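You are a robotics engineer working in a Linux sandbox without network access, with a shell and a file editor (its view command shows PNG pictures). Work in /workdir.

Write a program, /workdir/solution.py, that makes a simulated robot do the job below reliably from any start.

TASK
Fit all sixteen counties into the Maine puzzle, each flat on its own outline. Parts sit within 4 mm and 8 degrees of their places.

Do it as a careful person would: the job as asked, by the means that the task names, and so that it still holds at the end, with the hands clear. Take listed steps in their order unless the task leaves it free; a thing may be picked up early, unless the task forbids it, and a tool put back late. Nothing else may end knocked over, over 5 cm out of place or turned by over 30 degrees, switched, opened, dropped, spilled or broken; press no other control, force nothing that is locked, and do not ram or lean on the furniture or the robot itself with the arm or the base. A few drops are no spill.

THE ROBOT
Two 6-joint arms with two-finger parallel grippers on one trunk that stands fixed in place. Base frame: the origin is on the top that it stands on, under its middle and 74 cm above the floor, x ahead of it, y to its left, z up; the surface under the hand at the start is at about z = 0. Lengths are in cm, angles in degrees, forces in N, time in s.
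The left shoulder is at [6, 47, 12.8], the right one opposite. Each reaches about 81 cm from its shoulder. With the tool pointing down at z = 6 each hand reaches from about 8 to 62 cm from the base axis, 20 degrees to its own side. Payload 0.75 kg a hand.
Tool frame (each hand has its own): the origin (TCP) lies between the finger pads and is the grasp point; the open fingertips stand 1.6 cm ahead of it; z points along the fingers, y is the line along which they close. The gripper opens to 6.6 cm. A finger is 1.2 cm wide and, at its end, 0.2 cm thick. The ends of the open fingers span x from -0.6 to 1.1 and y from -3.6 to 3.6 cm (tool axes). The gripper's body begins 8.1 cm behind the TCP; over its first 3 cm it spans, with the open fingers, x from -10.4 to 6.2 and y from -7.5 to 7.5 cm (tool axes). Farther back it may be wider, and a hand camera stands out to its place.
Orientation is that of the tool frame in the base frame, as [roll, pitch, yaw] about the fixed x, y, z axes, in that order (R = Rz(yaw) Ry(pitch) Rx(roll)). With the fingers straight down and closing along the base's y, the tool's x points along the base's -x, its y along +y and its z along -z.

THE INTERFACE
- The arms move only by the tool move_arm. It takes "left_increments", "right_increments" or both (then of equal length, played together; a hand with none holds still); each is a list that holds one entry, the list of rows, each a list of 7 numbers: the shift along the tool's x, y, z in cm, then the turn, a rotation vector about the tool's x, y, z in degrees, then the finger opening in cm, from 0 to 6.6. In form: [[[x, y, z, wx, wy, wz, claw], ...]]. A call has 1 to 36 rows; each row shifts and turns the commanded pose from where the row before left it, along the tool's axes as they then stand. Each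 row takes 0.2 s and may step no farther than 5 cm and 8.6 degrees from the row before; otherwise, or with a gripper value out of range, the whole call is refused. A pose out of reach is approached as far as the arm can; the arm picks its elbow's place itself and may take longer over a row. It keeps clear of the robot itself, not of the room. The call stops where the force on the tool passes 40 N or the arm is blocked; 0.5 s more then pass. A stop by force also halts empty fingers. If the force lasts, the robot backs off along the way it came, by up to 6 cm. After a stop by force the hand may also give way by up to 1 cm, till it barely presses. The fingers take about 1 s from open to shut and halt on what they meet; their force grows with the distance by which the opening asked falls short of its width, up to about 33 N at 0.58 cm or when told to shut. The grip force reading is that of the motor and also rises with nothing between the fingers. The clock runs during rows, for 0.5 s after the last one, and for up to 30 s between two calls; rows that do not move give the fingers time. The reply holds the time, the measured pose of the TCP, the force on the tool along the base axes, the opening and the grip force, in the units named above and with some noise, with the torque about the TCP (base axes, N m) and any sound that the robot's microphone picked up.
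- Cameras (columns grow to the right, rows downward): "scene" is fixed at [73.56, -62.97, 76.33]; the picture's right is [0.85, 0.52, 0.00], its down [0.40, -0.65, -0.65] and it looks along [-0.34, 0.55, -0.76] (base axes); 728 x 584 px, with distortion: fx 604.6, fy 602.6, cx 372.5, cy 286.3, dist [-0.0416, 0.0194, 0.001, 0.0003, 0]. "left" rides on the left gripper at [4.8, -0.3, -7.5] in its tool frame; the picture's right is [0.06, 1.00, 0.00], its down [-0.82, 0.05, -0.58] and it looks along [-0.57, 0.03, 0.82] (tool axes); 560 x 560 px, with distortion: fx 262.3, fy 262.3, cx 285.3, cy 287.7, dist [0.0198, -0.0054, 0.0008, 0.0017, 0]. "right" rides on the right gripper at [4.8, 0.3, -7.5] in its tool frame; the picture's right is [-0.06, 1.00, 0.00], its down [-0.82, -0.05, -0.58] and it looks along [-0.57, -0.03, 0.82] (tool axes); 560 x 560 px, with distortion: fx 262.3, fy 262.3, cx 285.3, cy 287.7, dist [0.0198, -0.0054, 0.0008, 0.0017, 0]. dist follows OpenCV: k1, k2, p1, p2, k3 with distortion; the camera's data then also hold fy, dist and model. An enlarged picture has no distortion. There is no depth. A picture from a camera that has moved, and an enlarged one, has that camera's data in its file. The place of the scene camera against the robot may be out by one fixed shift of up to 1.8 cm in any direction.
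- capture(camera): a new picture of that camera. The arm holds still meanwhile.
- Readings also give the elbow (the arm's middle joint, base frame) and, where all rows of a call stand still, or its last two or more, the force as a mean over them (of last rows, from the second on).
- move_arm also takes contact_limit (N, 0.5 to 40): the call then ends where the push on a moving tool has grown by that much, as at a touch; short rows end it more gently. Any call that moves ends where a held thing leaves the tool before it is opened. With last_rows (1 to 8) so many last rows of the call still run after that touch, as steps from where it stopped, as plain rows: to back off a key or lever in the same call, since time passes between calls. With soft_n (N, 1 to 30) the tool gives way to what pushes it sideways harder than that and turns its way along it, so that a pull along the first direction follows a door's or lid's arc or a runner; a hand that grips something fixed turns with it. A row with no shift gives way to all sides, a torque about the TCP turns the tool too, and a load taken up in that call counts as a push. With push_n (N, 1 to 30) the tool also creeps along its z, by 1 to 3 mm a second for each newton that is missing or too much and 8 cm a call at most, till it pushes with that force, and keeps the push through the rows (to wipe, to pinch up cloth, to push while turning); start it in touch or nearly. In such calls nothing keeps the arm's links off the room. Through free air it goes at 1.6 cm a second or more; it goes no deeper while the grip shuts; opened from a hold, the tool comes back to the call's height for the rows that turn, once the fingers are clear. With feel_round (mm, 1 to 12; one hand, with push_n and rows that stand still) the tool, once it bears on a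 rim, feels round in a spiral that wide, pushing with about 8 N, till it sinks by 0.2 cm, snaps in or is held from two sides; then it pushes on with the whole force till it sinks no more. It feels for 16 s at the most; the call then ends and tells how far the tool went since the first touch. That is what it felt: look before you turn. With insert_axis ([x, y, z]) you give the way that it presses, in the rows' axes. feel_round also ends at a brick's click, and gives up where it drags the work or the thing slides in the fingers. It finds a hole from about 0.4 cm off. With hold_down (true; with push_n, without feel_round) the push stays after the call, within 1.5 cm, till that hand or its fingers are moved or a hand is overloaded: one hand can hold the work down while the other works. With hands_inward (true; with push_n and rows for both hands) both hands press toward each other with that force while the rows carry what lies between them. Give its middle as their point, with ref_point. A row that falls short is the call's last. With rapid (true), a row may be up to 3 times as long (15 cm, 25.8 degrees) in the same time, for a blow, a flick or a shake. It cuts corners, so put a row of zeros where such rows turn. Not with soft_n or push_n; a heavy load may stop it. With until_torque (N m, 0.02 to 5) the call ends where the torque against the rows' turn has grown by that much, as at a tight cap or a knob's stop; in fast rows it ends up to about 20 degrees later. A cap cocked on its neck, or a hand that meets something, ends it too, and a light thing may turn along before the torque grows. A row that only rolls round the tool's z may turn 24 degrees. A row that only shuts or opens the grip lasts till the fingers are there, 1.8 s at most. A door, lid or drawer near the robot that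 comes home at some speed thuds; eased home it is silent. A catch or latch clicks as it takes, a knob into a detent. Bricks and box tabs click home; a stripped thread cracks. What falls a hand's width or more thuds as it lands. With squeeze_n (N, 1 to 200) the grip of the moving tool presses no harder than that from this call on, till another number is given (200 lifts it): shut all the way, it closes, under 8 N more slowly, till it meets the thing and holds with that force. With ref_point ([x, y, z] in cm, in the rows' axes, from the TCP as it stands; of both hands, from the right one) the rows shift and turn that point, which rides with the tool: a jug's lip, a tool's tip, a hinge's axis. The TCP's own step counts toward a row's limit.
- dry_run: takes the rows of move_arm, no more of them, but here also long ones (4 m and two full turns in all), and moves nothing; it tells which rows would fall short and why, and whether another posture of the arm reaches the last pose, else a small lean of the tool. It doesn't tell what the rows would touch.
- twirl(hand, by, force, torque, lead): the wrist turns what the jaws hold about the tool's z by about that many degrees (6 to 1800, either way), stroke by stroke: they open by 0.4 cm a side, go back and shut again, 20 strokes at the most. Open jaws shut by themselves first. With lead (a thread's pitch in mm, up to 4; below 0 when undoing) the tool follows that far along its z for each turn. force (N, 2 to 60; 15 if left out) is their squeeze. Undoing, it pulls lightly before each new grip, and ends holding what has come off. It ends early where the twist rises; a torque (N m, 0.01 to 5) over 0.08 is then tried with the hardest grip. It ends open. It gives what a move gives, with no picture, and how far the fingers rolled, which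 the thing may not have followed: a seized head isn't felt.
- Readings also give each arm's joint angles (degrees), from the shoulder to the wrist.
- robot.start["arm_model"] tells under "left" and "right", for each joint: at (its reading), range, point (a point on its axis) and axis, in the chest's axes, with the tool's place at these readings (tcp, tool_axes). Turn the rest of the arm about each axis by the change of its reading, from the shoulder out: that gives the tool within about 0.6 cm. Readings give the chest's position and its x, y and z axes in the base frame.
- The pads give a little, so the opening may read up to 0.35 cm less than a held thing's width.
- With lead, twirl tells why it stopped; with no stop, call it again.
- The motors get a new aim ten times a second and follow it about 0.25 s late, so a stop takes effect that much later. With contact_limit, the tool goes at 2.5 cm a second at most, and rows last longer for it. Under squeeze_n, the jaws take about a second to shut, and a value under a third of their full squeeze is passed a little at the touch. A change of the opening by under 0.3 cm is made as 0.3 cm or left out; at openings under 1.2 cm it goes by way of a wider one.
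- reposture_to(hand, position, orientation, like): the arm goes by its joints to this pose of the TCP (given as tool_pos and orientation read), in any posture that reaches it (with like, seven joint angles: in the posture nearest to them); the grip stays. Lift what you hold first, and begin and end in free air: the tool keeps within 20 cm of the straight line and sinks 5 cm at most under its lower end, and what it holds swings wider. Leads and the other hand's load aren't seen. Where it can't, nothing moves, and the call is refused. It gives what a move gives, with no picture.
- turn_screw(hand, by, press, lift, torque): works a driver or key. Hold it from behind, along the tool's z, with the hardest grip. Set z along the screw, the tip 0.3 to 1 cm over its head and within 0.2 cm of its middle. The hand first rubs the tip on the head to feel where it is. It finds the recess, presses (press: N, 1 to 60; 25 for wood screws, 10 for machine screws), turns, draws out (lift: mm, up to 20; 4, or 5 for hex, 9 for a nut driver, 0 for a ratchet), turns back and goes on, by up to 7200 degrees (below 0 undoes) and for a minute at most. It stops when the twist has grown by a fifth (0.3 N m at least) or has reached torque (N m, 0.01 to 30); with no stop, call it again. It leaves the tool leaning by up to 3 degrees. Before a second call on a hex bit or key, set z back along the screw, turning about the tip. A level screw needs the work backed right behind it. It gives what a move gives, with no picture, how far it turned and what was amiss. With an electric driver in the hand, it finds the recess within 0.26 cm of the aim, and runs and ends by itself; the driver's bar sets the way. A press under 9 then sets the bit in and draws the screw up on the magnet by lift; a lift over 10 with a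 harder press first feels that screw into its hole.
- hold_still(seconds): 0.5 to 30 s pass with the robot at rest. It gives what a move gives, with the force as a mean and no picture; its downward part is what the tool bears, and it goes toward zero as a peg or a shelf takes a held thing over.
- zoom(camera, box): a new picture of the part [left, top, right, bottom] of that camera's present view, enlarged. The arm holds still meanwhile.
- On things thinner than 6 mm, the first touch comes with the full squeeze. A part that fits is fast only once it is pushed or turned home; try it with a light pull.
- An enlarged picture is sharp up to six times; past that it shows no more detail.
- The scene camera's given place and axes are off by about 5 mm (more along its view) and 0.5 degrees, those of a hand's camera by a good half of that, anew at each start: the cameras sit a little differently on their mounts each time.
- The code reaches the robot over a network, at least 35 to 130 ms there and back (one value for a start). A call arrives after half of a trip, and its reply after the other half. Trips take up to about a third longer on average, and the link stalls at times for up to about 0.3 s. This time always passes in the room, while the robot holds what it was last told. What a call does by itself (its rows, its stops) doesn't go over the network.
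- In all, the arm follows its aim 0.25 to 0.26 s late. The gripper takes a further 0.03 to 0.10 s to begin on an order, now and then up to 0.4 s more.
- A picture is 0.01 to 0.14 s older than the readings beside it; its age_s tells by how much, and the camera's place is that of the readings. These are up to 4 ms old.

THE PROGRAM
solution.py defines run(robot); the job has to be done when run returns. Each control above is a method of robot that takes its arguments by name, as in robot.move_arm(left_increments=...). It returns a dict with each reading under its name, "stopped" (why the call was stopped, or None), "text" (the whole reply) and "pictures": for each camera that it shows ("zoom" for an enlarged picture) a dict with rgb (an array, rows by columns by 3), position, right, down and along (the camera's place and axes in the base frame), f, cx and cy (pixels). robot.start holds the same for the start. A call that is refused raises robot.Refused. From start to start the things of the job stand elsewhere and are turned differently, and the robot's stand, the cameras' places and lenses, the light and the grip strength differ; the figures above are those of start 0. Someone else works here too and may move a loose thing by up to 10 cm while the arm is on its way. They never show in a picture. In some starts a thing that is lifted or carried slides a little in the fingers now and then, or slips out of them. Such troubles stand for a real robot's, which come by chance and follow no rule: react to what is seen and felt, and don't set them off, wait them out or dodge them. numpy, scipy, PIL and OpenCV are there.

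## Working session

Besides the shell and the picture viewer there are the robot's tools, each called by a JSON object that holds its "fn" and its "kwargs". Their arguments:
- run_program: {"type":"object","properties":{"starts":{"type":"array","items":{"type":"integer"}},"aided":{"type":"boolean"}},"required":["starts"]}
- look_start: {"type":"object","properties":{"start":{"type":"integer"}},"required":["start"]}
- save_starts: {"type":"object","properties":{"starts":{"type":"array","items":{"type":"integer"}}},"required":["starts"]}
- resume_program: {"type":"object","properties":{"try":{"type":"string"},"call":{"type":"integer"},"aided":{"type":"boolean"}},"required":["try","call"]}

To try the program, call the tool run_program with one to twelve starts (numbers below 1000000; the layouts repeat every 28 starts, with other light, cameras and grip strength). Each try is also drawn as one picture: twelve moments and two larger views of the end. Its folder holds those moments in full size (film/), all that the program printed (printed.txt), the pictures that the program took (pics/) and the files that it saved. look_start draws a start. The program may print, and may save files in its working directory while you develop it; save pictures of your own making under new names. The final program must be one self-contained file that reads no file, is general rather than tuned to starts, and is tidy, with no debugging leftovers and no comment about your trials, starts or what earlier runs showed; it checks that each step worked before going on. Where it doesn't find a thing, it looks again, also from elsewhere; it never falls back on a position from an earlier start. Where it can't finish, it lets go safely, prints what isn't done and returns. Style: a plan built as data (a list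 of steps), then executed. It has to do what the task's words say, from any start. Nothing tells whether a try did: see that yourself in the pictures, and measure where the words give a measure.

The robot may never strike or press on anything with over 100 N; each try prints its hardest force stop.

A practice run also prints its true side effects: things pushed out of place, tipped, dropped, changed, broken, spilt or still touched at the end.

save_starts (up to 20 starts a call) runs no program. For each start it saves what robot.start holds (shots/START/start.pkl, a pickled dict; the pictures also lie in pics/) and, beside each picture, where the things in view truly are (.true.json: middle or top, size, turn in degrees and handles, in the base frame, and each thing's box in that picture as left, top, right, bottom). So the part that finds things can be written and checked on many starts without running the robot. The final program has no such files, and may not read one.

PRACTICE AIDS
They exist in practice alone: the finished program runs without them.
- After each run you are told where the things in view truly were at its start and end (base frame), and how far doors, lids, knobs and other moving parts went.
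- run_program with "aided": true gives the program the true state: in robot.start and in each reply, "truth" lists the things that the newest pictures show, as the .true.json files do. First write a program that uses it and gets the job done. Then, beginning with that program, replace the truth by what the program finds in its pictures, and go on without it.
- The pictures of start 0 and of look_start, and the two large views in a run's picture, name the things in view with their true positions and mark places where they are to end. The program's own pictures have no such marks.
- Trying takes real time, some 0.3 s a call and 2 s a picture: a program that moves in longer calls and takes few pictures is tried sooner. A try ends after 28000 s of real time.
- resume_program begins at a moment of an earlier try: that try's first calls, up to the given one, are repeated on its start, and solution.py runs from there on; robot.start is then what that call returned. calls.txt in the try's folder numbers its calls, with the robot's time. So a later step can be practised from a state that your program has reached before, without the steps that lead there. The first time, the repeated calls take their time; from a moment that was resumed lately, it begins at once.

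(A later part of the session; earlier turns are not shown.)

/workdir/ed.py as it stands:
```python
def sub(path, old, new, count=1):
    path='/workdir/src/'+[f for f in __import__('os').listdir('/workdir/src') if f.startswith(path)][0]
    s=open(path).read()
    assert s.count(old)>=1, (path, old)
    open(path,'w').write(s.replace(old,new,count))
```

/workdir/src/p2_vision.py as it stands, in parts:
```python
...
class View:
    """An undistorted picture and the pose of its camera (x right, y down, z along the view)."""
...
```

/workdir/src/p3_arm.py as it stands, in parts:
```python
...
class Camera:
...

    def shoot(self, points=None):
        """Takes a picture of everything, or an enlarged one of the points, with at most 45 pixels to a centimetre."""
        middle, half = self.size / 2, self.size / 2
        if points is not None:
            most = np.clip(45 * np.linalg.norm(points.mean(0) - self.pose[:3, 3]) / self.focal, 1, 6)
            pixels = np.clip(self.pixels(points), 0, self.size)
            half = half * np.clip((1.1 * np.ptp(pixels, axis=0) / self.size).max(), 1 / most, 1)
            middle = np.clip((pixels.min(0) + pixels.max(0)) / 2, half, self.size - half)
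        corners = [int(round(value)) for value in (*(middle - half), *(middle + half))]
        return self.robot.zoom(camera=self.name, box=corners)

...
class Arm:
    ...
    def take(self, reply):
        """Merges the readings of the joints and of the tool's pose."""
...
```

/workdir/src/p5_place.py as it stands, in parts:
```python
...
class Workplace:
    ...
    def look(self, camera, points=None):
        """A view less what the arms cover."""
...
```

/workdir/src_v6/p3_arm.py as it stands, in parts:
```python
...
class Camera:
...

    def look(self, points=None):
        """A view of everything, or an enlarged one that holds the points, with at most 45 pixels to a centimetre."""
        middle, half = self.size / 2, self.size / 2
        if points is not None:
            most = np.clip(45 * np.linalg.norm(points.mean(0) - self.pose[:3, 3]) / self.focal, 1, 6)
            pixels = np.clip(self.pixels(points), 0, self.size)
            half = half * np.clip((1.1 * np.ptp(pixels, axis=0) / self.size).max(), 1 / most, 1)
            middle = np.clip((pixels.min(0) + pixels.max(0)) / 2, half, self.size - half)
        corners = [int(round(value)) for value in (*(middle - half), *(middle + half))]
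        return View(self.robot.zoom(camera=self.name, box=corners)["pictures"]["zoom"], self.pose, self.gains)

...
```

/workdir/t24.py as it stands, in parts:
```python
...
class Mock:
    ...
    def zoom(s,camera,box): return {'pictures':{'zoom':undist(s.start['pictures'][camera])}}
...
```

```bash
cd /workdir && cat src/p2_vision.py
```

```text
# ------------------------------------------------------------------------------------------------ vision

# The range of hue and the range of saturation of each paint.
PAINTS = {"pink": (-42, 8, 0.13, 0.7), "red": (-9, 12, 0.40, 1.1), "orange": (11, 33, 0.40, 1.1),
          "yellow": (38, 66, 0.38, 1.1), "green": (95, 158, 0.20, 1.1), "teal": (158, 188, 0.28, 1.1),
          "purple": (235, 320, 0.13, 1.1), "blue": (165, 228, 0.08, 1.1), "wood": (20, 43, 0.15, 0.75)}
WHITE = 350
FINE = (0.18, 0.12, 0.08)
EDGE_PITCH = 0.12
# The score of a clear edge, that of a faint one, which counts only close by, and the contrast within bare wood.
CLEAR_EDGE, FAINT_EDGE, WOOD_GRAIN = 0.15, 0.012, 0.035


def ramp(value, width):
    return np.clip(value / width + 0.5, 0, 1)


def toned(rgb, gains):
    """The colours times the gains, which count less toward white."""
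    return np.float32(WHITE * gains * rgb / (WHITE + (gains - 1) * rgb))


def paint_likeness(rgb, colour, faded=False):
    """How surely each pixel shows that paint, from 0 to 1; faded also takes in what glare makes of it."""
    low, high, pale, strong = PAINTS[colour]
    hsv = cv2.cvtColor(np.float32(rgb).reshape(-1, 1, 3), cv2.COLOR_RGB2HSV).reshape(np.shape(rgb))
    hue_margin = (high - low) / 2 + 9 * faded - np.abs(wrapped(hsv[..., 0] - (high + low) / 2))
    saturation_margin = np.minimum(hsv[..., 1] - pale * (0.45 if faded else 1), strong - hsv[..., 1])
    brightness_margin = hsv[..., 2] - (90 if colour == "blue" else 25)
    return ramp(hue_margin, 4) * ramp(saturation_margin, 0.06) * ramp(brightness_margin, 20)


def painted(colour):
    """A likeness that takes in every face with that paint."""
    return lambda rgb, deep: paint_likeness(rgb, colour)


def same_face(colour):
    """A likeness that keeps to one face with that paint; brightness counts less than tint."""
    def likeness(rgb, deep):
        glare = 20 + 0.3 * deep.max(-1, keepdims=True)
        ratio = np.log((rgb + glare) / (deep + glare))
        brightness = ratio.mean(-1)
        tint = np.linalg.norm(ratio - brightness[..., None], axis=-1)
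        possible = (paint_likeness(deep, colour, faded=True) > 0.3) | (deep.min(-1) > 215)
        return possible / (1 + (brightness / 0.25) ** 2 + (tint / 0.12) ** 2)

    return likeness


class View:
    """An undistorted picture and the pose of its camera (x right, y down, z along the view)."""

    def __init__(self, picture, camera_pose, gains):
        self.image = toned(picture["rgb"], gains)
        self.focal, self.centre = picture["f"], np.array([picture["cx"], picture["cy"]])
        self.pose = camera_pose
        self.size = np.array(self.image.shape[1::-1])
        self.hidden = np.zeros(self.image.shape[:2], np.uint8)

    @property
    def eye(self):
        return self.pose[:3, 3]

    def project(self, points):
        local = (points - self.eye) @ self.pose[:3, :3]
        return self.focal * local[..., :2] / np.maximum(local[..., 2:], 0.5) + self.centre

    def scale(self, point):
        """Pixels to a centimetre at that point."""
        return self.focal / max((point - self.eye) @ self.pose[:3, 2], 5.0)

    def colours(self, pixels):
        return cv2.remap(self.image, np.float32(pixels), None, cv2.INTER_LINEAR, borderMode=cv2.BORDER_REPLICATE)

    def shows(self, pixels):
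        return cv2.remap(self.hidden, np.float32(pixels), None, cv2.INTER_NEAREST, borderValue=1) == 0

    def without(self, solids=(), plates=()):
        """This view less what the convex solids and the flat polygons cover."""
        view = copy.copy(self)
        view.hidden = self.hidden.copy()
        for shapes, outline_of in ((solids, cv2.convexHull), (plates, np.asarray)):
            for corners in shapes:
                corners = corners[(corners - self.eye) @ self.pose[:3, 2] > 0.5]
                if len(corners) > 2:
                    cv2.fillPoly(view.hidden, [outline_of(np.int32(np.round(self.project(corners))))], 1)
        return view

    def without_pieces(self, placed, margin):
        """This view less what the pieces cover, each given with its pose."""
        return self.without([knob_solid(T, margin) for _, T in placed],
                            [apply(T, at_height(grown(piece.outline, margin), z))
                             for piece, T in placed for z in (0, THICKNESS / 2, THICKNESS)])


def grid_points(low, high, pitch, z):
    x, y = np.meshgrid(np.arange(low[0], high[0], pitch), np.arange(low[1], high[1], pitch))
    return np.dstack([x, y, np.full_like(x, z, float)])


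def knob_solid(T, margin=0.08):
    ring = np.array([rot("z", angle)[:2, 0] for angle in range(0, 360, 45)]) * (KNOB_RADIUS + margin)
    return apply(T, np.vstack([at_height(ring, THICKNESS), at_height(ring, KNOB_TOP + margin)]))


def match_edges(view, T, points, directions, reach, likeness):
    """Seeks each edge point of the thing at T within reach of where the picture should show it.

    The thing lies to the left of the directions, and likeness tells its colour from what is beside it, given the
    colour a little way inside; without a likeness the edge is a printed line. Returns the points that were found,
    their pixels, the edge's normals there, and how many points were in view.
    """
    world = apply(T, points)
    pixels = view.project(world)
    if len(points) == 0 or not view.shows(pixels[None]).any():
        return np.zeros((0, 3)), np.zeros((0, 2)), np.zeros((0, 2)), 0
    seen = view.shows(pixels[None])[0]
    points, directions, world, pixels = points[seen], directions[seen], world[seen], pixels[seen]
    along = unit(view.project(world + 0.01 * directions @ T[:3, :3].T) - pixels)
    normals = np.c_[-along[:, 1], along[:, 0]]
    scale = view.scale(np.median(world, 0))
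    span = max(2.5, reach * scale)
    pitch = max(0.5, span / 14)
    count = int(span / pitch) + 7
    offsets = np.arange(-count, count + 1) * pitch
    scan = pixels[:, None] + offsets[:, None] * normals[:, None]
    profile = np.mean([view.colours(scan + side * along[:, None]) for side in (-1.5, 0, 1.5)], 0)
    inner, outer = np.roll(profile, 5, 1), np.roll(profile, -5, 1)
    if likeness:
        sharpness = np.linalg.norm(gaussian_filter1d(profile, 1.5, axis=1, order=1), axis=2)
        deep = np.median(profile[:, :5], 1)[:, None]
        past_a_line = view.colours(scan + max(4.5, 0.2 * scale) * normals[:, None])
        inside, outside = likeness(inner, deep), np.maximum(likeness(outer, deep), likeness(past_a_line, deep))
        contrast = (inside - outside) * (inside > 0.35) * (inside - outside > WOOD_GRAIN)
        score = np.minimum(sharpness / 6, 1 + sharpness / 60) * contrast
    else:
        brightness = profile[..., :2].mean(2)
        sharpness = gaussian_filter1d(brightness, 2.0, axis=1, order=2) / (brightness.max(1, keepdims=True) + 10)
        on_wood = np.minimum(inner[..., 0] - inner[..., 2], outer[..., 0] - outer[..., 2]) > 8
        score = sharpness * 60 * on_wood
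    peak = (sharpness >= np.roll(sharpness, 1, 1)) & (sharpness > np.roll(sharpness, -1, 1))
    open_view = view.shows(scan)
    open_view &= np.roll(open_view, 4, 1) & np.roll(open_view, -4, 1)
    score = score * (peak & open_view & (np.abs(offsets) <= span)) / (1 + 0.5 * (offsets / span) ** 2)
    best = np.clip(score.argmax(1), 1, len(offsets) - 2)
    row = np.arange(len(best))
    before, at, after = (sharpness[row, best + k] for k in (-1, 0, 1))
    offset = offsets[best] + 0.5 * pitch * np.clip((before - after) / (before - 2 * at + after - 1e-9), -1, 1)
    found = score[row, best] > (FAINT_EDGE if likeness and reach <= 0.2 else CLEAR_EDGE)
    return points[found], (pixels + offset[:, None] * normals)[found], normals[found], int(open_view[:, count].sum())


class Fit:
    """Moves a pose until the edges of a thing lie on those in the pictures.

    The spread (three angles, three lengths) tells how far the pose may stray from the guess, about and along the
    axes of the pivot, which is given in the thing's own coordinates. share is the part of the edges in view that
    were met, count their number.
    """

    def __init__(self, edges, views, guess, spread, reaches, pivot=np.eye(4)):
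        start = moving = guess @ pivot
        back = inverse(pivot)
        prior = np.diag(1 / np.square(spread))
        for reach in reaches:
            matches = [(view, *found) for view in views for found in edges(view, moving @ back, reach)]
            tolerance = max(0.015, reach / 5)
            for _ in range(3):
                slopes, misses, pixel = self.linearise(matches, moving, back)
                spreads = np.maximum(tolerance, 0.4 * pixel)
                weights = 0.2 / (spreads ** 2 + misses ** 2)
                self.information = slopes.T @ (slopes * weights[:, None])
                pull = slopes.T @ (weights * misses) + prior @ step_between(start, moving)
                moving = stepped(moving, -np.linalg.solve(self.information + prior, pull))
        self.pose = moving @ back
        self.count = int((np.abs(misses) < np.maximum(0.045, 1.2 * pixel)).sum())
        self.in_view = sum(match[-1] for match in matches)
        self.share = self.count / max(1, self.in_view)

    def good(self, share, count):
        return self.share > share and self.count >= count

    @staticmethod
    def linearise(matches, moving, back):
        """Each edge point's miss in cm, its slopes against a step of the pose, and the size of a pixel there."""
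        slopes, misses, pixel = [np.zeros((0, 6))], [np.zeros(0)], [np.zeros(0)]
        for view, points, pixels, normals, _ in matches:
            points = apply(back, points)
            relative = inverse(view.pose) @ moving
            seen = apply(relative, points)
            depth = np.maximum(seen[:, 2], 0.5)
            ray = seen[:, :2] / depth[:, None]
            gradient = np.c_[normals, -(normals * ray).sum(1)] @ relative[:3, :3]
            slopes.append(np.c_[np.radians(np.cross(points, gradient)), gradient])
            misses.append(((ray - (pixels - view.centre) / view.focal) * normals).sum(1) * depth)
            pixel.append(depth / view.focal)
        return np.vstack(slopes), np.concatenate(misses), np.concatenate(pixel)


def raised(samples, z):
    return at_height(samples[0], z), at_height(samples[1], 0)


RIM_EDGE = raised(sample_outline(RIM[::-1], 0.3, 0.15), FRAME_TOP)
OUTER_EDGE = raised(sample_outline(FRAME, 0.5, 0.3), FRAME_TOP)
PRINTED_LINES = raised(sample_segments(CORNERS[BORDERS[:, 0]], CORNERS[BORDERS[:, 1]], 0.3, 0.15), FLOOR)
BOARD = grid_points(-MAT_HALF + 2, MAT_HALF - 2, 1.0, 0).reshape(-1, 3)
MAT_SPOTS = BOARD[signed_distance(FRAME, BOARD) > 3] + MAT_TOP * UP


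def frame_edges(view, T, reach):
    """The edge finder for the frame.

    The light can wipe out the printed lines and the top edge of a side that faces the camera, so these are sought
    only close by and count only where they are found.
    """
    points, directions = OUTER_EDGE
    facing = (np.cross(directions, UP) * (apply(inverse(T), view.eye) - points)).sum(1) > 0
    blue = painted("blue") if reach > 0.5 else same_face("blue")
    found = [match_edges(view, T, *edge, reach, blue) for edge in (RIM_EDGE, (points[~facing], directions[~facing]))]
    if reach <= 0.2:
        for edge, likeness in ((PRINTED_LINES, None), ((points[facing], directions[facing]), blue)):
            *matches, _ = match_edges(view, T, *edge, reach, likeness)
            found.append((*matches, len(matches[0])))
    return found


def locate_camera(views, frame, spread, reaches, edges=frame_edges):
    """Finds the pose of the camera that took the views, by the frame that they show."""
    fit = Fit(edges, views, frame, spread, reaches, pivot=inverse(frame) @ views[0].pose)
    fit.pose = frame @ inverse(fit.pose) @ views[0].pose
    return fit


def spot_frame(view, low, high):
    """The frame's rough pose within that rectangle, by its pattern of blue and wood on grey, and a score."""
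    pitch, half = 0.5, 23
    pixels = view.project(grid_points(np.subtract(low, half), np.add(high, half), pitch, FRAME_TOP))
    level = np.log(view.colours(pixels) + 20)
    features = np.dstack([level[..., 2] - level[..., 0], 0.5 * level[..., 1]])
    cells = grid_points((-half, -half), (half + 0.1, half + 0.1), pitch, 0)
    pattern = np.zeros(cells.shape[:2] + (2,), np.float32)
    pattern[signed_distance(FRAME, cells) < 0] = 0.25, 0.25
    pattern[signed_distance(RIM, cells) < 0] = -0.3, 0.25
    counted = np.float32((np.abs(cells[..., 0]) < 16) & (np.abs(cells[..., 1]) < 16.5))
    best = -1.0, None
    for yaw in range(0, 360, 3):
        turn = cv2.getRotationMatrix2D((half / pitch, half / pitch), -yaw, 1)
        template, mask = (cv2.warpAffine(layer, turn, counted.shape, flags=cv2.INTER_NEAREST)
                          for layer in (pattern, counted))
        scores = np.nan_to_num(cv2.matchTemplate(features, template, cv2.TM_CCOEFF_NORMED, mask=mask), posinf=0)
        _, score, _, place = cv2.minMaxLoc(scores)
        if score > best[0]:
            best = score, flat_pose(*(np.add(low, pitch * np.array(place))), 0, yaw)
    return best[1], best[0]


def piece_edges(piece):
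    """The edge finder for the top of a piece."""
    edge = raised(sample_outline(piece.outline, EDGE_PITCH, 0.1), THICKNESS)

    def edges(view, T, reach):
        view = view.without([knob_solid(T, 0.08 + reach / 3)])
        return [match_edges(view, T, *edge, reach, same_face(piece.colour))]

    return edges


def puzzle_edges(pieces, frame):
    """The edge finder for the frame together with the pieces that lie in it."""
    def edges(view, T, reach):
        placed = [(piece, T @ inverse(frame) @ piece.pose) for piece in pieces]
        found = frame_edges(view.without_pieces(placed, 0.1 + reach / 2), T, reach)
        view = view.without([knob_solid(place, 0.08 + reach / 3) for _, place in placed])
        for piece, place in placed:
            for points, *rest in piece_edges(piece)(view, place, reach):
                found.append((apply(inverse(T) @ place, points), *rest))
        return found

    return edges


def spot_piece(view, piece, low, high, z, pitch, count, turned=180):
    """The likeliest poses of the piece in that rectangle at height z, by the run of the edges and the paint within.

    They lie apart, or are turned against each other by more than turned.
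    """
    pitch = max(pitch, piece.radius / 28)
    cells = grid_points(low, high, pitch / 2, z + THICKNESS)
    pixels = view.project(cells)
    rgb, shown = (cv2.blur(np.float32(layer), (2, 2))[::2, ::2] for layer in (view.colours(pixels), view.shows(pixels)))
    across, along = (cv2.Sobel(np.log(rgb + 40), -1, *axis) / 4 for axis in ((1, 0), (0, 1)))
    weight = cv2.erode(shown, np.ones((3, 3))) / ((across ** 2 + along ** 2).sum(2) + 0.08 ** 2)
    paint = (paint_likeness(rgb, piece.colour) + paint_likeness(rgb, piece.colour, faded=True)) / 2
    evidence = np.dstack([(along ** 2 - across ** 2).sum(2) * weight, -2 * (across * along).sum(2) * weight,
                          paint * shown])
    half = int(piece.radius / pitch) + 2
    points, directions = sample_outline(piece.outline, pitch / 2, 0.1)
    inner = sample_outline(grown(piece.outline, -0.3), pitch / 2, 0.1)[0]
    found = []
    for yaw in np.linspace(0, 360, 3 * half, endpoint=False):
        turn = rot("z", yaw)[:2, :2]
        template = np.zeros((2 * half + 1, 2 * half + 1, 3), np.float32)
        run = 2 * (np.arctan2(directions[:, 1], directions[:, 0]) + np.radians(yaw))
        for layer, (places, values) in enumerate([(points, np.cos(run)), (points, np.sin(run)), (inner, 0.5)]):
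            columns, rows = np.int32(np.round(places @ turn.T / pitch)).T + half
            np.add.at(template[..., layer], (rows, columns), values / len(places))
        scores = cv2.matchTemplate(np.float32(evidence), template, cv2.TM_CCORR)
        for _ in range(count):
            _, score, _, (column, row) = cv2.minMaxLoc(scores)
            found.append((score, flat_pose(*cells[2 * (row + half), 2 * (column + half), :2], z, yaw)))
            cv2.circle(scores, (column, row), int(2 / pitch), 0, -1)
    distinct = []
    for score, T in sorted(found, key=lambda item: -item[0]):
        if score > 0.35 and len(distinct) < count and all(
                np.linalg.norm(T[:2, 3] - other[:2, 3]) > 2 or abs(wrapped(yaw_of(T) - yaw_of(other))) > turned
                for other in distinct):
            distinct.append(T)
    return distinct


def recognise(view, piece, planes, tilt):
    """The best fit of the piece to what lies near the origin of one of these planes, tilted about that much, or None.

    A fit that is free to tilt can take the side of the piece for a part of its top.
    """
    margin, fits = np.full(2, piece.radius + 3), []
    for plane in planes:
        local = copy.copy(view)
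        local.pose = inverse(plane) @ view.pose
        doubt = tilt + tilt_of(plane) / 3
        fits += [Fit(piece_edges(piece), [view], plane @ guess, (doubt, doubt, 10, 1, 1, 0.3), reaches + FINE)
                 for guess in spot_piece(local, piece, -margin, margin, 0, 0.08, 4, 15)
                 for reaches in ((0.5, 0.35, 0.25), (0.2,))]
    return max(fits, default=None,
               key=lambda fit: (fit.share + 0.2 * knob_seen(view, piece, fit.pose)) * (fit.count > 20))


def knob_seen(view, piece, T):
    """How much of where the knob should be shows bare wood that stands out from the piece's face."""
    knob = view.project(apply(T, box((-0.3, 0, 0.3), (-0.3, 0, 0.3), np.linspace(1.0, KNOB_TOP - 0.2, 6))))[None]
    face = view.project(apply(T, at_height(sample_outline(grown(piece.outline, -0.3), 0.2, 0)[0], THICKNESS)))[None]
    knob, face = view.colours(knob)[view.shows(knob)], view.colours(face)[view.without([knob_solid(T)]).shows(face)]
    if len(knob) == 0 or len(face) == 0:
        return 0.0
    return np.mean(paint_likeness(knob, "wood") * (same_face(piece.colour)(knob, np.median(face, 0)[None]) < 0.6))
```

```bash
cd /workdir && cut -c1-160 src/p1_model.py; cat src/p4_plan.py; cat dev_solution.py rec.py build.py ed.py; diff src_v6/p5_place.py src/p5_place.py | head -120
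```

```text
"""Fits the sixteen counties into the Maine puzzle.

Poses are 4x4 matrices. The world's origin lies on the table under the middle of the frame as it is first seen,
x points to the map's east, y to its north, z up. Lengths are in cm, angles in degrees.
"""
import contextlib
import copy
import functools
import itertools

import cv2
import numpy as np
from scipy.ndimage import gaussian_filter1d
from scipy.optimize import least_squares
from scipy.spatial import ConvexHull
from scipy.spatial.transform import Rotation

# ---------------------------------------------------------------------------------------------- geometry

UP = np.array([0.0, 0.0, 1.0])


def rot(axis, degrees):
    c, s = np.cos(np.radians(degrees)), np.sin(np.radians(degrees))
    return np.array({"x": [[1, 0, 0], [0, c, -s], [0, s, c]],
                     "y": [[c, 0, s], [0, 1, 0], [-s, 0, c]],
                     "z": [[c, -s, 0], [s, c, 0], [0, 0, 1]]}[axis], float)


def from_rotvec(vector):
    return cv2.Rodrigues(np.radians(np.asarray(vector, float)))[0]


def to_rotvec(matrix):
    return Rotation.from_matrix(matrix[:3, :3]).as_rotvec(degrees=True)


def pose(rotation=np.eye(3), position=(0, 0, 0)):
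    result = np.eye(4)
    result[:3, :3], result[:3, 3] = rotation, position
    return result


def flat_pose(x, y, z, yaw):
    return pose(rot("z", yaw), (x, y, z))


def inverse(T):
    return pose(T[:3, :3].T, -T[:3, :3].T @ T[:3, 3])


def apply(T, points):
    return np.asarray(points, float) @ T[:3, :3].T + T[:3, 3]


def shifted(T, shift):
    return pose(T[:3, :3], T[:3, 3] + shift)


def lifted(T, height):
    return shifted(T, height * UP)


def stepped(T, step):
    """T turned by step[:3] and shifted by step[3:], both in its own axes."""
    return T @ pose(from_rotvec(step[:3]), step[3:])


def step_between(A, B):
    change = inverse(A) @ B
    return np.r_[to_rotvec(change), change[:3, 3]]


def alike(A, B, tilt, turn, shift):
    return bool(np.all(np.abs(step_between(A, B)) < (tilt, tilt, turn, shift, shift, shift)))


def yaw_of(T):
    return np.degrees(np.arctan2(T[1, 0] - T[0, 1], T[0, 0] + T[1, 1]))


def tilt_of(T):
    return np.degrees(np.arccos(np.clip(T[2, 2], -1, 1)))


def wrapped(angle):
    return (angle + 180) % 360 - 180


def unit(vectors):
    return vectors / (np.linalg.norm(vectors, axis=-1, keepdims=True) + 1e-12)


def at_height(points, z):
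    return np.c_[points, np.full(len(points), z, float)]


def box(x, y, z):
    return np.array(list(itertools.product(x, y, z)), float)


def outward_normals(polygon):
    along = unit(np.roll(polygon, -1, 0) - polygon)
    return np.c_[along[:, 1], -along[:, 0]]


def grown(polygon, margin):
    after = outward_normals(polygon)
    before = np.roll(after, 1, 0)
    return polygon + margin * (after + before) / (1 + (after * before).sum(1))[:, None]


def area_and_centroid(polygon):
    following = np.roll(polygon, -1, 0)
    cross = polygon[:, 0] * following[:, 1] - polygon[:, 1] * following[:, 0]
    return cross.sum() / 2, ((polygon + following) * cross[:, None]).sum(0) / (3 * cross.sum())


def counterclockwise(polygon):
    return polygon if area_and_centroid(polygon)[0] > 0 else polygon[::-1]


def signed_distance(polygon, points):
    """Distance of each point from the polygon's outline, negative inside."""
    side = np.roll(polygon, -1, 0) - polygon
    offset = points[..., None, :2] - polygon
    share = np.clip((offset * side).sum(-1) / (side ** 2).sum(-1), 0, 1)
    distance = np.linalg.norm(offset - share[..., None] * side, axis=-1).min(-1)
    straddles = (offset[..., 1] < 0) != (offset[..., 1] < side[:, 1])
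    to_the_left = offset[..., 0] < offset[..., 1] * side[:, 0] / (side[:, 1] + 1e-12)
    return np.where((straddles & to_the_left).sum(-1) % 2 == 1, -distance, distance)


def sample_segments(starts, ends, spacing, margin):
    """Points along the segments, and the direction of the segment at each."""
    points, directions = [], []
    for start, end in zip(starts, ends):
        length = np.linalg.norm(end - start)
        count = max(1, int(round((length - 2 * margin) / spacing)))
        places = margin + (np.arange(count) + 0.5) / count * (length - 2 * margin)
        points.append(start + places[:, None] * unit(end - start))
        directions.append(np.tile(unit(end - start), (count, 1)))
    return np.vstack(points), np.vstack(directions)


def sample_outline(polygon, spacing, margin):
    return sample_segments(polygon, np.roll(polygon, -1, 0), spacing, margin)


# -------------------------------------------------------------------------------------------- the puzzle

MAT_TOP, FLOOR, FRAME_TOP = 0.6, 1.35, 1.9
MAT_HALF = np.array([44.0, 16.75])
THICKNESS, KNOB_TOP, KNOB_RADIUS = 0.72, 2.6, 0.55

# Corners of the map: the first 31 run round the state, the others lie where counties meet.
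CORNERS = 0.095 * np.array([
    [-13, -4, -3, 5, 39, 65, 66, 84, 83, 98, 111, 85, 61, 39, 21, 17, 20, -1, -26, -51, -71, -91, -108, -108,
     -111, -95, -87, -76, -69, -57, -54, -39, 7, 7, 30, 31, 55, 61, 45, 35, 17, -13, -16, 11, 5, -31, -39, -19,
     -53, -61, -73, -89, -78, -57, -49, -28, -21, -6, -81, -55, -91, 57],
    [161, 159, 147, 140, 153, 132, 33, 25, 3, -4, -27, -49, -61, -73, -57, -69, -95, -107, -119, -123, -135,
     -161, -135, -104, 4, 5, 25, 37, 61, 89, 105, 93, 93, 79, 79, 19, 25, 5, -1, -29, -39, -33, -11, -3, 35,
     -13, 39, -39, -39, -1, 4, -35, -53, -53, -85, -85, -67, -71, -85, -97, -109, -21]]).T
COUNTIES = {
    "Aroostook": ("pink", [30, 0, 1, 2, 3, 4, 5, 6, 36, 35, 34, 33, 32, 31, 29]),
    "Piscataquis": ("teal", [31, 32, 33, 44, 43, 42, 45, 46]),
    "Somerset": ("red", [29, 31, 46, 45, 42, 41, 47, 48, 49, 50, 26, 27, 28]),
    "Penobscot": ("yellow", [33, 34, 35, 36, 37, 38, 39, 40, 41, 42, 43, 44]),
    "Washington": ("orange", [36, 6, 7, 8, 9, 10, 11, 12, 61, 38, 37]),
    "Hancock": ("green", [38, 61, 12, 13, 14, 40, 39]),
    "Waldo": ("pink", [41, 40, 14, 15, 57, 56, 47]),
    "Knox": ("purple", [57, 15, 16, 17]),
    "Lincoln": ("orange", [56, 57, 17, 18, 55]),
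    "Sagadahoc": ("green", [54, 55, 18, 19, 59]),
    "Kennebec": ("yellow", [48, 47, 56, 55, 54, 53]),
    "Androscoggin": ("orange", [52, 53, 54, 59, 58]),
    "Cumberland": ("pink", [58, 59, 19, 20, 60]),
    "York": ("yellow", [23, 60, 20, 21, 22]),
    "Oxford": ("green", [24, 25, 51, 52, 58, 60, 23]),
    "Franklin": ("purple", [25, 26, 50, 49, 48, 53, 52, 51]),
}
RIM = grown(counterclockwise(CORNERS[:31]), 0.06)
FRAME = np.array([[-12.5, -16.5], [12.5, -16.5], [12.5, 16.5], [-12.5, 16.5]])
MAT = FRAME / FRAME[2] * MAT_HALF
BORDERS = np.array(sorted({tuple(sorted(pair)) for _, ring in COUNTIES.values()
                           for pair in zip(ring, ring[1:] + ring[:1]) if max(pair) > 30}))
# The order of fitting, and the shift from its outline at which each county leaves most room for those to come.
# The far counties come first, while no knobs stand in the way of a hand that has to lean to reach them.
LEANINGS = {
    "York": (0.0, -0.1), "Oxford": (-0.06, -0.06), "Cumberland": (-0.08, -0.09), "Sagadahoc": (-0.01, -0.07),
    "Lincoln": (-0.04, -0.1), "Knox": (-0.05, -0.1), "Androscoggin": (-0.12, -0.12), "Aroostook": (0.0, 0.07),
    "Washington": (0.01, -0.05), "Hancock": (0.05, 0.0), "Penobscot": (0.06, -0.02), "Piscataquis": (0.06, 0.11),
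    "Somerset": (0.08, 0.14), "Waldo": (0.03, 0.03), "Kennebec": (0.09, 0.08), "Franklin": (0.0, 0.0),
}


class Setback(Exception):
    """Something did not go as meant, and the step has to start again."""


class Piece:
    """A county. Its own origin lies on its underside, below the knob.

    home and goal are given in the frame's coordinates. pose is where it was last known to be, and found tells
    whether it is still believed to be there. failures lists the arms and grasps that have not brought it home.
    """

    def __init__(self, name):
        self.name = name
        self.colour, ring = COUNTIES[name]
        outline = grown(counterclockwise(CORNERS[ring]), -0.045)
        self.area, knob = area_and_centroid(outline)
        self.outline = outline - knob
        self.radius = np.linalg.norm(self.outline, axis=1).max()
        self.home = flat_pose(*knob, FLOOR, 0)
        self.goal = shifted(self.home, [*LEANINGS[name], 0])
        self.pose, self.found, self.seated, self.failures = None, False, False, []

    def surroundings(self, margin, T=None):
        return (self.pose if T is None else T)[:3, 3] + (self.radius + margin) * box((-1, 1), (-1, 1), [0])

    def footprint(self, T=None):
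        return apply(self.pose if T is None else T, at_height(self.outline, 0))[:, :2]


# ---------------------------------------------------------------------------------------------- planning

PICK_OPENING, TIGHT_OPENING = 3.0, 1.9
HOVER = 0.1


def room(outline, others, shifts):
    """How far the outline, in the frame's coordinates, keeps from the rim and the others at each shift."""
    moved = outline + shifts[:, None]
    gaps = [-signed_distance(RIM, moved).max(1), signed_distance(outline, RIM - shifts[:, None]).min(1)]
    for other in others:
        gaps += [signed_distance(other, moved).min(1), signed_distance(outline, other - shifts[:, None]).min(1)]
    return np.min(gaps, 0)


def way_in(piece, others):
    """Where to lower the piece between the others so that it can slide on to its goal, and the room it has there."""
    outline = piece.footprint(piece.goal)
    others = [other for other in others if signed_distance(outline, other).min() < 2]
    shifts = np.vstack([grid_points((-size, -size), (1.01 * size, 1.01 * size), size / 10, 0).reshape(-1, 3)[:, :2]
                        for size in (0.25, 1.0)])
    rooms = room(outline, others, shifts)
    least = min(0.02, room(outline, others, np.zeros((1, 2)))[0]) - 0.02
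    best = next(k for k in np.argsort(0.06 * np.linalg.norm(shifts, axis=1) - np.minimum(rooms, 0.28))
                if room(outline, others, np.linspace((0, 0), shifts[k], 10)).min() >= least)
    return shifted(piece.goal, [*shifts[best], 0]), rooms[best]


def grasp_pose(heading, lean):
    """The tool's pose, in a piece's coordinates, with the knob between the fingertips."""
    axes = rot("z", heading) @ rot("y", -lean) @ POINTING_DOWN
    past_knob = (0.9 - 0.65 * abs(np.sin(np.radians(lean)))) / np.cos(np.radians(lean))
    return pose(axes, 2.0 * UP - axes @ [0.1, 0, 1.75 - past_knob])


GRASPS = np.array([grasp_pose(heading, lean)
                   for lean in (-55, -48, -42, -35, -28, -20, -10, 0, 10, 20, 28, 35, 42, 48, 55)
                   for heading in range(0, 360, 10)])


def faces_of(solid):
    return np.unique(ConvexHull(solid).equations.round(4), axis=0)


KNOB_FACES = faces_of(knob_solid(np.eye(4), 0.12))


@functools.lru_cache
def gripper_faces(opening):
    """The faces of the two fingers as one solid, and of the parts of the gripper's body."""
    return [faces_of(solid) for solid in [np.vstack(finger_solids(opening))] + BODY_SOLIDS]


def covered(eye, points, solids):
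    """Which points are hidden from the eye by the convex solids, given by their faces."""
    hidden = np.zeros(len(points), bool)
    for faces in solids:
        slope = (points - eye) @ faces[:, :3].T
        crossing = -(faces[:, :3] @ eye + faces[:, 3]) / (slope + 1e-12)
        hidden |= np.where(slope < 0, crossing, 0).max(1) < np.where(slope > 0, crossing, 1).min(1)
    return hidden


def hiding_cost(piece, grasp, hand_eye, scene_eye):
    """How badly the grasp hides the piece's edge from the two cameras, given in the tool's coordinates."""
    edge = at_height(sample_outline(piece.outline, EDGE_PITCH, 0.1)[0], THICKNESS)
    gripper = gripper_faces(1.2)
    seen = sum(np.sum(~covered(eye, apply(inverse(grasp), edge), solids)
                      & ~covered(apply(grasp, eye), edge, [KNOB_FACES]))
               for eye, solids in ((hand_eye, gripper[:1]), (scene_eye, gripper)))
    return 3 * max(1 - seen / 70, 0) ** 2


def failure_costs(piece, arm):
    """How much each grasp is like those that have failed on this piece."""
    return sum(np.exp(-3 * (3 - np.einsum("kij,ij->k", GRASPS[:, :3, :3], grasp[:3, :3])))
               for failed_arm, grasp in piece.failures if failed_arm is arm)


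def gripper_gap(tool, opening, balls):
    """How far the gripper keeps from these balls (x, y, z, radius)."""
    local = apply(inverse(tool), balls[:, :3])
    return min(((local @ faces[:, :3].T + faces[:, 3]).max(1) - balls[:, 3]).min() for faces in gripper_faces(opening))


def grasp_cost(arm, tool, opening, balls):
    """How awkward it is for the arm to work at that pose; infinite where it cannot."""
    q = arm.joints_for(tool)
    if q is None or arm.joints_for(lifted(tool, 1.5)) is None:
        return np.inf
    gap = gripper_gap(tool, opening, balls)
    if gap < -0.15 or apply(tool, np.vstack(BODY_SOLIDS))[:, 2].min() < 2.6:
        return np.inf
    to_own_foot = gripper_gap(arm.links(q)[2], opening, box(*arm.shoulder[:2, None], (0, 3, 6), [0]))
    limits = np.minimum(q - JOINT_LOW, JOINT_HIGH - q)
    camera_slant = tilt_of(tool @ pose(rot("y", 155)))
    bend = q[2] - ELBOW_KINK
    return ((35 / bend) ** 2 + (26 / bend) ** 4 + (18 / q[4]) ** 2 + np.sum(np.maximum(1 - limits / 8, 0) ** 2) * 2
            + (tilt_of(tool @ pose(POINTING_DOWN)) / 35) ** 2 + (camera_slant / 55) ** 4
            + 4 * max(1 - gap / 0.35, 0) ** 2 + 3 * max(12 - to_own_foot, 0) ** 2)
import sys,pickle; sys.path.insert(0,'/workdir')
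import numpy as np, lib
from rec import Rec
def run(robot):
    r=Rec(robot,lib.note); D=[]; drive=lib.Arm.drive
    def logged(s,path,stride=3.5,free=True):
        before=(r.n,s.hand,s.joints.copy(),s.aim.copy(),s.bias.copy(),np.array(path),stride,free,bool(s.load))
        drive(s,path,stride,free); D.append(before+(s.aim.copy(),s.joints.copy(),s.bias.copy(),s.usual_bias.copy()))
    lib.Arm.drive=logged
    try: lib.run(r)
    finally:
        pickle.dump((D,{h:(a.sightings,a.errors,a.base,a.mount) for h,a in lib._LOG['job'].arms.items()}),open('drives.pkl','wb'))
        lib.Arm.drive=drive
"""Development recorder: logs replies."""
class Rec:
    def __init__(s, robot, note=print):
        s._r = robot; s.start = robot.start; s.Refused = robot.Refused; s.n = 0; s.clock = 0; s.last = None; s.note = note; s.replies = []
    def __getattr__(s, name):
        f = getattr(s._r, name)
        def call(**k):
            rep = f(**k); s.n += 1; s.last = rep
            if 'clock' in rep: s.clock = rep['clock']
            if rep.get('stopped'): s.note('STOP', name, rep['stopped'])
            return rep
        return call
import glob,re,subprocess
text=''.join(open(f).read() for f in sorted(glob.glob('/workdir/src/p[0-9]_*.py')))
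text=''.join(l for l in text.splitlines(True) if not l.rstrip().endswith('#D'))
open('/workdir/solution.py','w').write(text)
compile(text,'solution.py','exec')
print(len(text.splitlines()),'lines; longest',max(map(len,text.splitlines())),'; note' , 'note(' in text)
def sub(path, old, new, count=1):
    path='/workdir/src/'+[f for f in __import__('os').listdir('/workdir/src') if f.startswith(path)][0]
    s=open(path).read()
    assert s.count(old)>=1, (path, old)
    open(path,'w').write(s.replace(old,new,count))
14c14
< SURE, DOUBTFUL = 0.74, 0.55
---
> FLAWLESS, SURE, DOUBTFUL, GLIMPSED = 0.88, 0.74, 0.55, 0.4
74a75,81
>     def mind_heights(self):
>         """Has the hands travel over the highest knob, and well over that while a piece is lost."""
>         tops = [knob_solid(piece.pose, 0)[:, 2].max() + 0.9 if piece.found else SAFE_HEIGHT + 4
>                 for piece in self.pieces.values()]
>         for arm in self.arms.values():
>             arm.safe_height = max(SAFE_HEIGHT, *tops)
> 
84c91,94
<         view = camera.look(points)
---
>         reply = camera.shoot(points)
>         for arm in self.arms.values():
>             arm.take(reply)
>         view = View(reply["pictures"]["zoom"], camera.pose, camera.gains)
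94,96c104,114
<     def fit_piece(self, piece, views, spread, reaches):
<         views = [self.view_of(piece, view, piece.pose) for view in views]
<         return Fit(piece_edges(piece), views, piece.pose, spread, reaches)
---
>     def fit_piece(self, piece, views, spread):
>         """A fit near the piece's known pose. A poor one may have caught on wrong edges, so then others are tried."""
>         edges, views = piece_edges(piece), [self.view_of(piece, view, piece.pose) for view in views]
>         fit = Fit(edges, views, piece.pose, spread, (0.3,) + FINE)
>         if fit.share > FLAWLESS or fit.in_view < 15:
>             return fit
>         starts = [(piece.pose, reaches + FINE) for reaches in ((), (0.6, 0.4, 0.3), (1.2, 0.8, 0.5, 0.3))]
>         starts += [(shifted(piece.pose, 0.18 * way), FINE) for way in np.vstack([np.eye(3), -np.eye(3)])
>                    if np.abs(way) @ spread[3:] > 0.1]
>         best = max((Fit(edges, views, T, spread, reaches) for T, reaches in starts), key=lambda other: other.count)
>         return best if best.count > 1.05 * fit.count + 2 else fit
101c119
<         fit = self.fit_piece(piece, views, (0.001, 0.001, 1.5, 0.12, 0.12, 0.001), (0.25,) + FINE)
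---
>         fit = self.fit_piece(piece, views, (0.001, 0.001, 2, 0.15, 0.15, 0.001))
139c157
<         A doubtful match will do where it agrees with what was seen before.
---
>         A poor match will do where it agrees with what was seen before.
157c175
<             share = DOUBTFUL
---
>             share = GLIMPSED
165c183
<         view = self.look(camera)
---
>         view = self.look(camera) if pieces else None
182c200
<         missing = self.search(self.scene, pieces)
---
>         missing = self.search(self.scene, self.search(self.scene, pieces, FLAWLESS))
196c214
<     def resight(self, arm, piece, spread, reaches):
---
>     def resight(self, arm, piece, spread):
199c217
<         fit = self.fit_piece(piece, [view], spread, reaches)
---
>         fit = self.fit_piece(piece, [view], spread)
201c219,220
<         if fit.good(0.55, 10):
---
>         seen = fit.good(DOUBTFUL, 10) or fit.good(GLIMPSED, 30)
>         if seen:
203c222
<         return fit.good(0.55, 10)
---
>         return seen
235c254
<     def measure(self, arm, piece, share=0.6):
---
>     def measure(self, arm, piece, share=DOUBTFUL):
238,239c257,258
<         for views, reaches in itertools.product(([close, wide], [close]), ((0.3,), (0.9, 0.6, 0.3))):
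<             fit = self.fit_piece(piece, views, (2, 2, 3, 0.2, 0.2, 0.2), reaches + FINE)
---
>         for views in ([close, wide], [close]):
>             fit = self.fit_piece(piece, views, (2, 2, 3, 0.2, 0.2, 0.2))
257c276
<         """Balls for the knobs and corners of the other pieces, the frame's edge, the arms' feet and the trunk."""
---
>         """Balls for the knobs and corners of the other pieces, the frame's edge and the robot's trunk."""
262,264c281
<         for arm in self.arms.values():
<             balls += [[*(arm.root - depth * UP), 7.5] for depth in (0, 5, 10)]
<         balls += [[*apply(arm.base, z * UP), 10.0] for z in range(0, 31, 5)]
---
>         balls += [[*apply(self.arms["right"].base, z * UP), 10.0] for z in range(0, 31, 5)]
295,296c312,314
<         picks = {arm: 0.4 * self.costs(arm, piece, piece.pose, TIGHT_OPENING + 0.4) for arm in arms}
<         puts = {arm: self.fitting_costs(arm, piece) for arm in arms}
---
>         picks = {arm: 0.4 * self.costs(arm, piece, piece.pose, TIGHT_OPENING + 0.4) + failure_costs(piece, arm)
>                  for arm in arms}
>         puts = {arm: self.fitting_costs(arm, piece) + 0.5 * failure_costs(piece, arm) for arm in arms}
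```

```bash
cd /workdir && cat t64.py; ls -d */ | head -30; d=$(ls -d runs/*029*1020* 2>/dev/null | head -1); echo $d; ls | tail -n +1 | tr '\n' ' ' | cut -c1-1500
```

```text
from lib import *
import sys,types,re
for run in sys.argv[1:]:
    D,_=pickle.load(open(f'runs/{run}/drives.pkl','rb'))
    calls=[l.split() for l in open(f'runs/{run}/calls.txt') if l[0].isdigit()]; zooms=[int(c[0]) for c in calls if c[-1]=='zoom']; tm={int(c[0]):float(c[1]) for c in calls}
    files=sorted(glob.glob(f'runs/{run}/pics/*zoom*.json'),key=lambda f:int(os.path.basename(f).split('_')[0]))
    st=pickle.load(open('shots/0/start.pkl','rb')); arms={h:Arm(types.SimpleNamespace(start=st),h) for h in ('left','right')}
    print(run,len(zooms),len(files)); E=[]
    for n,f in zip(zooms,files):
        p=json.load(open(f))
        if p['position'][2]>60: continue
        d=[x for x in D if x[0]<n][-1]; a=arms[d[1]]; C=a.links(d[10])[2]@a.mount; e=np.array(p['position'])-C[:3,3]; E.append(np.linalg.norm(e))
        if E[-1]>.15 and n-d[0]<=3: print(n,d[0],d[1],e.round(2),'elbow',d[10][2].round(),'dt',round(tm[n]-tm[d[0]+1],1),p['age_s'])
    print(np.percentile(E,[50,90,99]))
__pycache__/
pics/
runs/
shots/
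src/
src_v1/
src_v2/
src_v3/
src_v4/
src_v5/
src_v6/
start0/
view/
runs/029_start1020
G.npy __pycache__ ba.py ba2.py build.py chk.py cols.pkl dev.py dev_solution.py digest.py e1.py e2.py e3.py e4.py e5.py ed.py kin1.py kin2.py kin3.py kin_006_start12_left.pkl kin_006_start12_right.pkl kin_006_start4_left.pkl kin_006_start4_right.pkl lag1.py lib.py model0.py model1.py pics plot.py rec.py rect.py runs shots show.py show2.py show3.py snap.py solution.py solution_v6.py src src_v1 src_v2 src_v3 src_v4 src_v5 src_v6 start0 t1.py t10.py t11.py t12.py t13.py t14.py t15.py t16.py t17.py t18.py t19.py t2.py t20.py t21.py t22.py t23.py t24.py t25.py t26.py t27.py t28.py t29.py t3.py t30.py t31.py t32.py t33.py t34.py t35.py t36.py t37.py t38.py t39.py t4.py t40.py t41.py t42.py t43.py t44.py t45.py t46.py t47.py t48.py t49.py t5.py t50.py t51.py t52.py t53.py t54.py t55.py t56.py t57.py t58.py t59.py t6.py t60.py t61.py t62.py t63.py t64.py t65.py t66.py t67.py t68.py t7.py t8.py t9.py tips.py view 
```

```bash
cd /workdir && ls runs/029_start1020/pics | sed -n 60,66p; for f in $(ls runs/029_start1020/pics/*zoom*.json | sed -n 100,103p); do cat $f | tr -d ' \n'; echo; done; python t64.py 029_start1013 029_start1015 | tail -30; df -h /workdir | tail -1
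```

```text
053_zoom.png
054_zoom.json
054_zoom.png
057_zoom.json
057_zoom.png
058_zoom.json
058_zoom.png
{"position":[39.68,-6.15,12.96],"right":[-0.6255,-0.7767,0.075],"down":[-0.7742,0.6297,0.0636],"along":[-0.0966,-0.0183,-0.9952],"f":265.8,"cx":286.9,"cy":288.6,"age_s":0.02}
{"position":[88.83,-6.04,89.99],"right":[0.0803,0.9968,0.0],"down":[0.7905,-0.0637,-0.6091],"along":[-0.6072,0.0489,-0.7931],"f":2847.5,"cx":446.8,"cy":-133.0,"age_s":0.093}
{"position":[39.57,-6.19,15.63],"right":[-0.6238,-0.7779,0.0752],"down":[-0.7748,0.6281,0.0721],"along":[-0.1034,-0.0133,-0.9945],"f":265.8,"cx":286.9,"cy":288.6,"age_s":0.025}
{"position":[88.83,-6.04,89.99],"right":[0.0803,0.9968,0.0],"down":[0.7905,-0.0637,-0.6091],"along":[-0.6072,0.0489,-0.7931],"f":2847.5,"cx":446.8,"cy":-133.0,"age_s":0.066}
029_start1013 315 315
[0.036 0.058 0.08 ]
029_start1015 393 393
[0.035 0.058 0.1  ]
/dev/vda        252G   11G   71G  14% /
```

```bash
cd /workdir && PYTHONPATH=. python - <<'E'
from ed import sub
sub('p5','''        reply = camera.shoot(points)
        for arm in self.arms.values():
            arm.take(reply)
        view = View(reply["pictures"]["zoom"], camera.pose, camera.gains)
''','''        view = camera.look(points)
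''')
sub('p3','''    def shoot(self, points=None):
        """Takes a picture of everything, or an enlarged one of the points, with at most 45 pixels to a centimetre."""''','''    def look(self, points=None):
        """A view of everything, or an enlarged one of the points, with at most 45 pixels to a centimetre."""''')
sub('p3','''        return self.robot.zoom(camera=self.name, box=corners)''','''        return View(self.robot.zoom(camera=self.name, box=corners)["pictures"]["zoom"], self.pose, self.gains)''')
E
grep -n "shoot" src/*.py lib.py; python build.py; cp dev_solution.py solution.py; cat lib.py | head -60; cat digest.py chk.py
```

```text
1631 lines; longest 120 ; note False
import pickle,json,time,glob,os
for _f in sorted(glob.glob('/workdir/src/p[0-9]_*.py')): exec(compile(open(_f).read(),_f,'exec'))
np.set_printoptions(suppress=True,precision=3,linewidth=220)
def picpose(p):
    R=np.array([p['right'],p['down'],p['along']]).T; u,_,v=np.linalg.svd(R); return pose(u@v,p['position'])
def truth_frame(T):
    f=T['puzzle frame']; return flat_pose(*f['centre'][:2],0,f['yaw'])
def truth_piece(T,p):
    t=T[p.name.lower()+' piece']; mid=(p.outline.max(0)+p.outline.min(0))/2
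    R=rot('z',t['yaw']); return inverse(truth_frame(T))@pose(R,np.array(t['centre'][:2]+[t['foot_top_z'][0]])-R@np.r_[mid,0])
def draw_piece(im,v,p,T,col=(255,255,255),k=1):
    for z in (0,THICKNESS):
        cv2.polylines(im,[np.int32(16*(k*(v.project(apply(T,at_height(p.outline,z)))+.5)-.5))],True,col,1,cv2.LINE_AA,4)
    cv2.polylines(im,[cv2.convexHull(np.int32(16*(k*(v.project(knob_solid(T,0))+.5)-.5)))],True,col,1,cv2.LINE_AA,4)
def bgr(v): return np.ascontiguousarray(np.uint8(np.clip(v.image,0,255))[...,::-1])
def sheet(ims,n,path='/workdir/view/a.png',w=400):
    ims=[cv2.resize(i,(w,w*ims[0].shape[0]//ims[0].shape[1]),interpolation=cv2.INTER_AREA) for i in ims]; ims+=[ims[0]*0]*(-len(ims)%n)
    cv2.imwrite(path,np.vstack([np.hstack(ims[i:i+n]) for i in range(0,len(ims),n)]))
_LOG={'f':None,'r':None,'n':0}
def brief(T): return np.r_[T[:3,3],yaw_of(T),tilt_of(T)].round(2)
def note(*a,pic=None):
    if _LOG['f'] is None: return
    tag=''
    if pic:
        v,items=pic; _LOG['n']+=1; tag=f" <{_LOG['n']}>"; im=bgr(v); im[v.hidden>0]=im[v.hidden>0]*.6+[0,0,60]
        for p,T in items: draw_piece(im,v,p,T)
        os.makedirs('dbg',exist_ok=True); job=_LOG.get('job'); w=copy.copy(v); w.image=cv2.imencode('.png',np.uint8(np.clip(v.image*.8,0,255)))[1]; w.hidden=cv2.imencode('.png',v.hidden)[1]
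        pickle.dump((w.__dict__,[(p.name,T) for p,T in items],job.frame,{n:p.pose for n,p in job.pieces.items()},a[:1]),open(f"dbg/{_LOG['n']:03d}.pkl",'wb')); cv2.imwrite(f"dbg/{_LOG['n']:03d}.jpg",im)
    if a or tag: print(f"[{_LOG['r'].n}]",*[np.array2string(x,precision=2,max_line_width=200,separator=' ').replace('  ',' ') if isinstance(x,np.ndarray) else x for x in a],tag,file=_LOG['f'],flush=True)
def start_log(r,job): _LOG.update(f=open('log.txt','w'),r=r,n=0,job=job)
def load_dbg(run,k):
    d,items,frame,poses,a=pickle.load(open(f'/workdir/runs/{run}/dbg/{k:03d}.pkl','rb')); v=View.__new__(View); v.__dict__.update(d)
    v.image=np.float32(cv2.imdecode(v.image,-1))/.8; v.hidden=cv2.imdecode(v.hidden,-1)
    job=Job.__new__(Job); job.frame=frame; job.pieces={n:Piece(n) for n in COUNTIES}
    for n,T in poses.items(): job.pieces[n].pose=T
    return v,[(job.pieces[n],T) for n,T in items],job,a
def draw_matches(v,edges,T,reach=.08,k=2):
    im=cv2.resize(bgr(v),None,fx=k,fy=k,interpolation=cv2.INTER_CUBIC); im[cv2.resize(v.hidden,None,fx=k,fy=k,interpolation=0)>0]//=2
    for (pts,px,nr,n),col in zip(edges(v,T,reach),((255,0,0),(0,0,255))):
        for a,b in zip(v.project(apply(T,pts)),px):
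            cv2.circle(im,tuple(np.int32((k*(b+.5)-.5)*16)),24,col,-1,cv2.LINE_AA,4); cv2.circle(im,tuple(np.int32((k*(a+.5)-.5)*16)),10,(255,255,255),-1,cv2.LINE_AA,4)
    return im
import sys,re,glob
for pat in sys.argv[1:]:
  for d in sorted(glob.glob(f'runs/{pat}*')):
    try: L=open(f'{d}/log.txt').read().splitlines()
    except OSError: continue
    out=[]; n=0; last=0
    for l in L:
        if '=====' in l: n+=1
        if 'STOP' in l or 'SETBACK' in l or 'BIAS' in l or 'SHORT' in l or '] room' in l: out.append('\n    '+l[:170]+'\n  ')
        m=re.match(r'\[(\d+)\] STEP (\w+) (?:(\w+) )?(True|False) (\d+)',l)
        if m and (int(m[1])>last or m[4]=='False'):
            out.append(f"{m[3][:4] if m[2]=='fit' else m[2][:4]}{'' if m[4]=='True' else ':FAIL'}{'x%d'%n if n>1 else ''}+{int(m[1])-last}"); n=0; last=int(m[1])
    print(d[5:],' '.join(out),'total',last)
# usage: chk.py "fx fy | x y yaw ..." in the truth list's order
from lib import *
import sys
ORD='Aroostook Somerset Piscataquis Penobscot Washington Oxford Franklin Hancock Kennebec Waldo Cumberland York Androscoggin Lincoln Sagadahoc'.split()
def rel(n):
    p=Piece(n); m=p.home[:2,3]+(p.outline.max(0)+p.outline.min(0))/2; return np.array([-m[1],m[0]])
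if len(sys.argv)==1: print(' '.join(f'{n[:4]}({rel(n)[0]:.1f},{rel(n)[1]:.1f})' for n in ORD))
for a in sys.argv[1:]:
    v=np.array(a.split(),float).reshape(-1,2); print(' '.join(f'{n[:4]}{np.linalg.norm(x-v[0]-rel(n))*10:.1f}' for n,x in zip(ORD,v[1:])))
```

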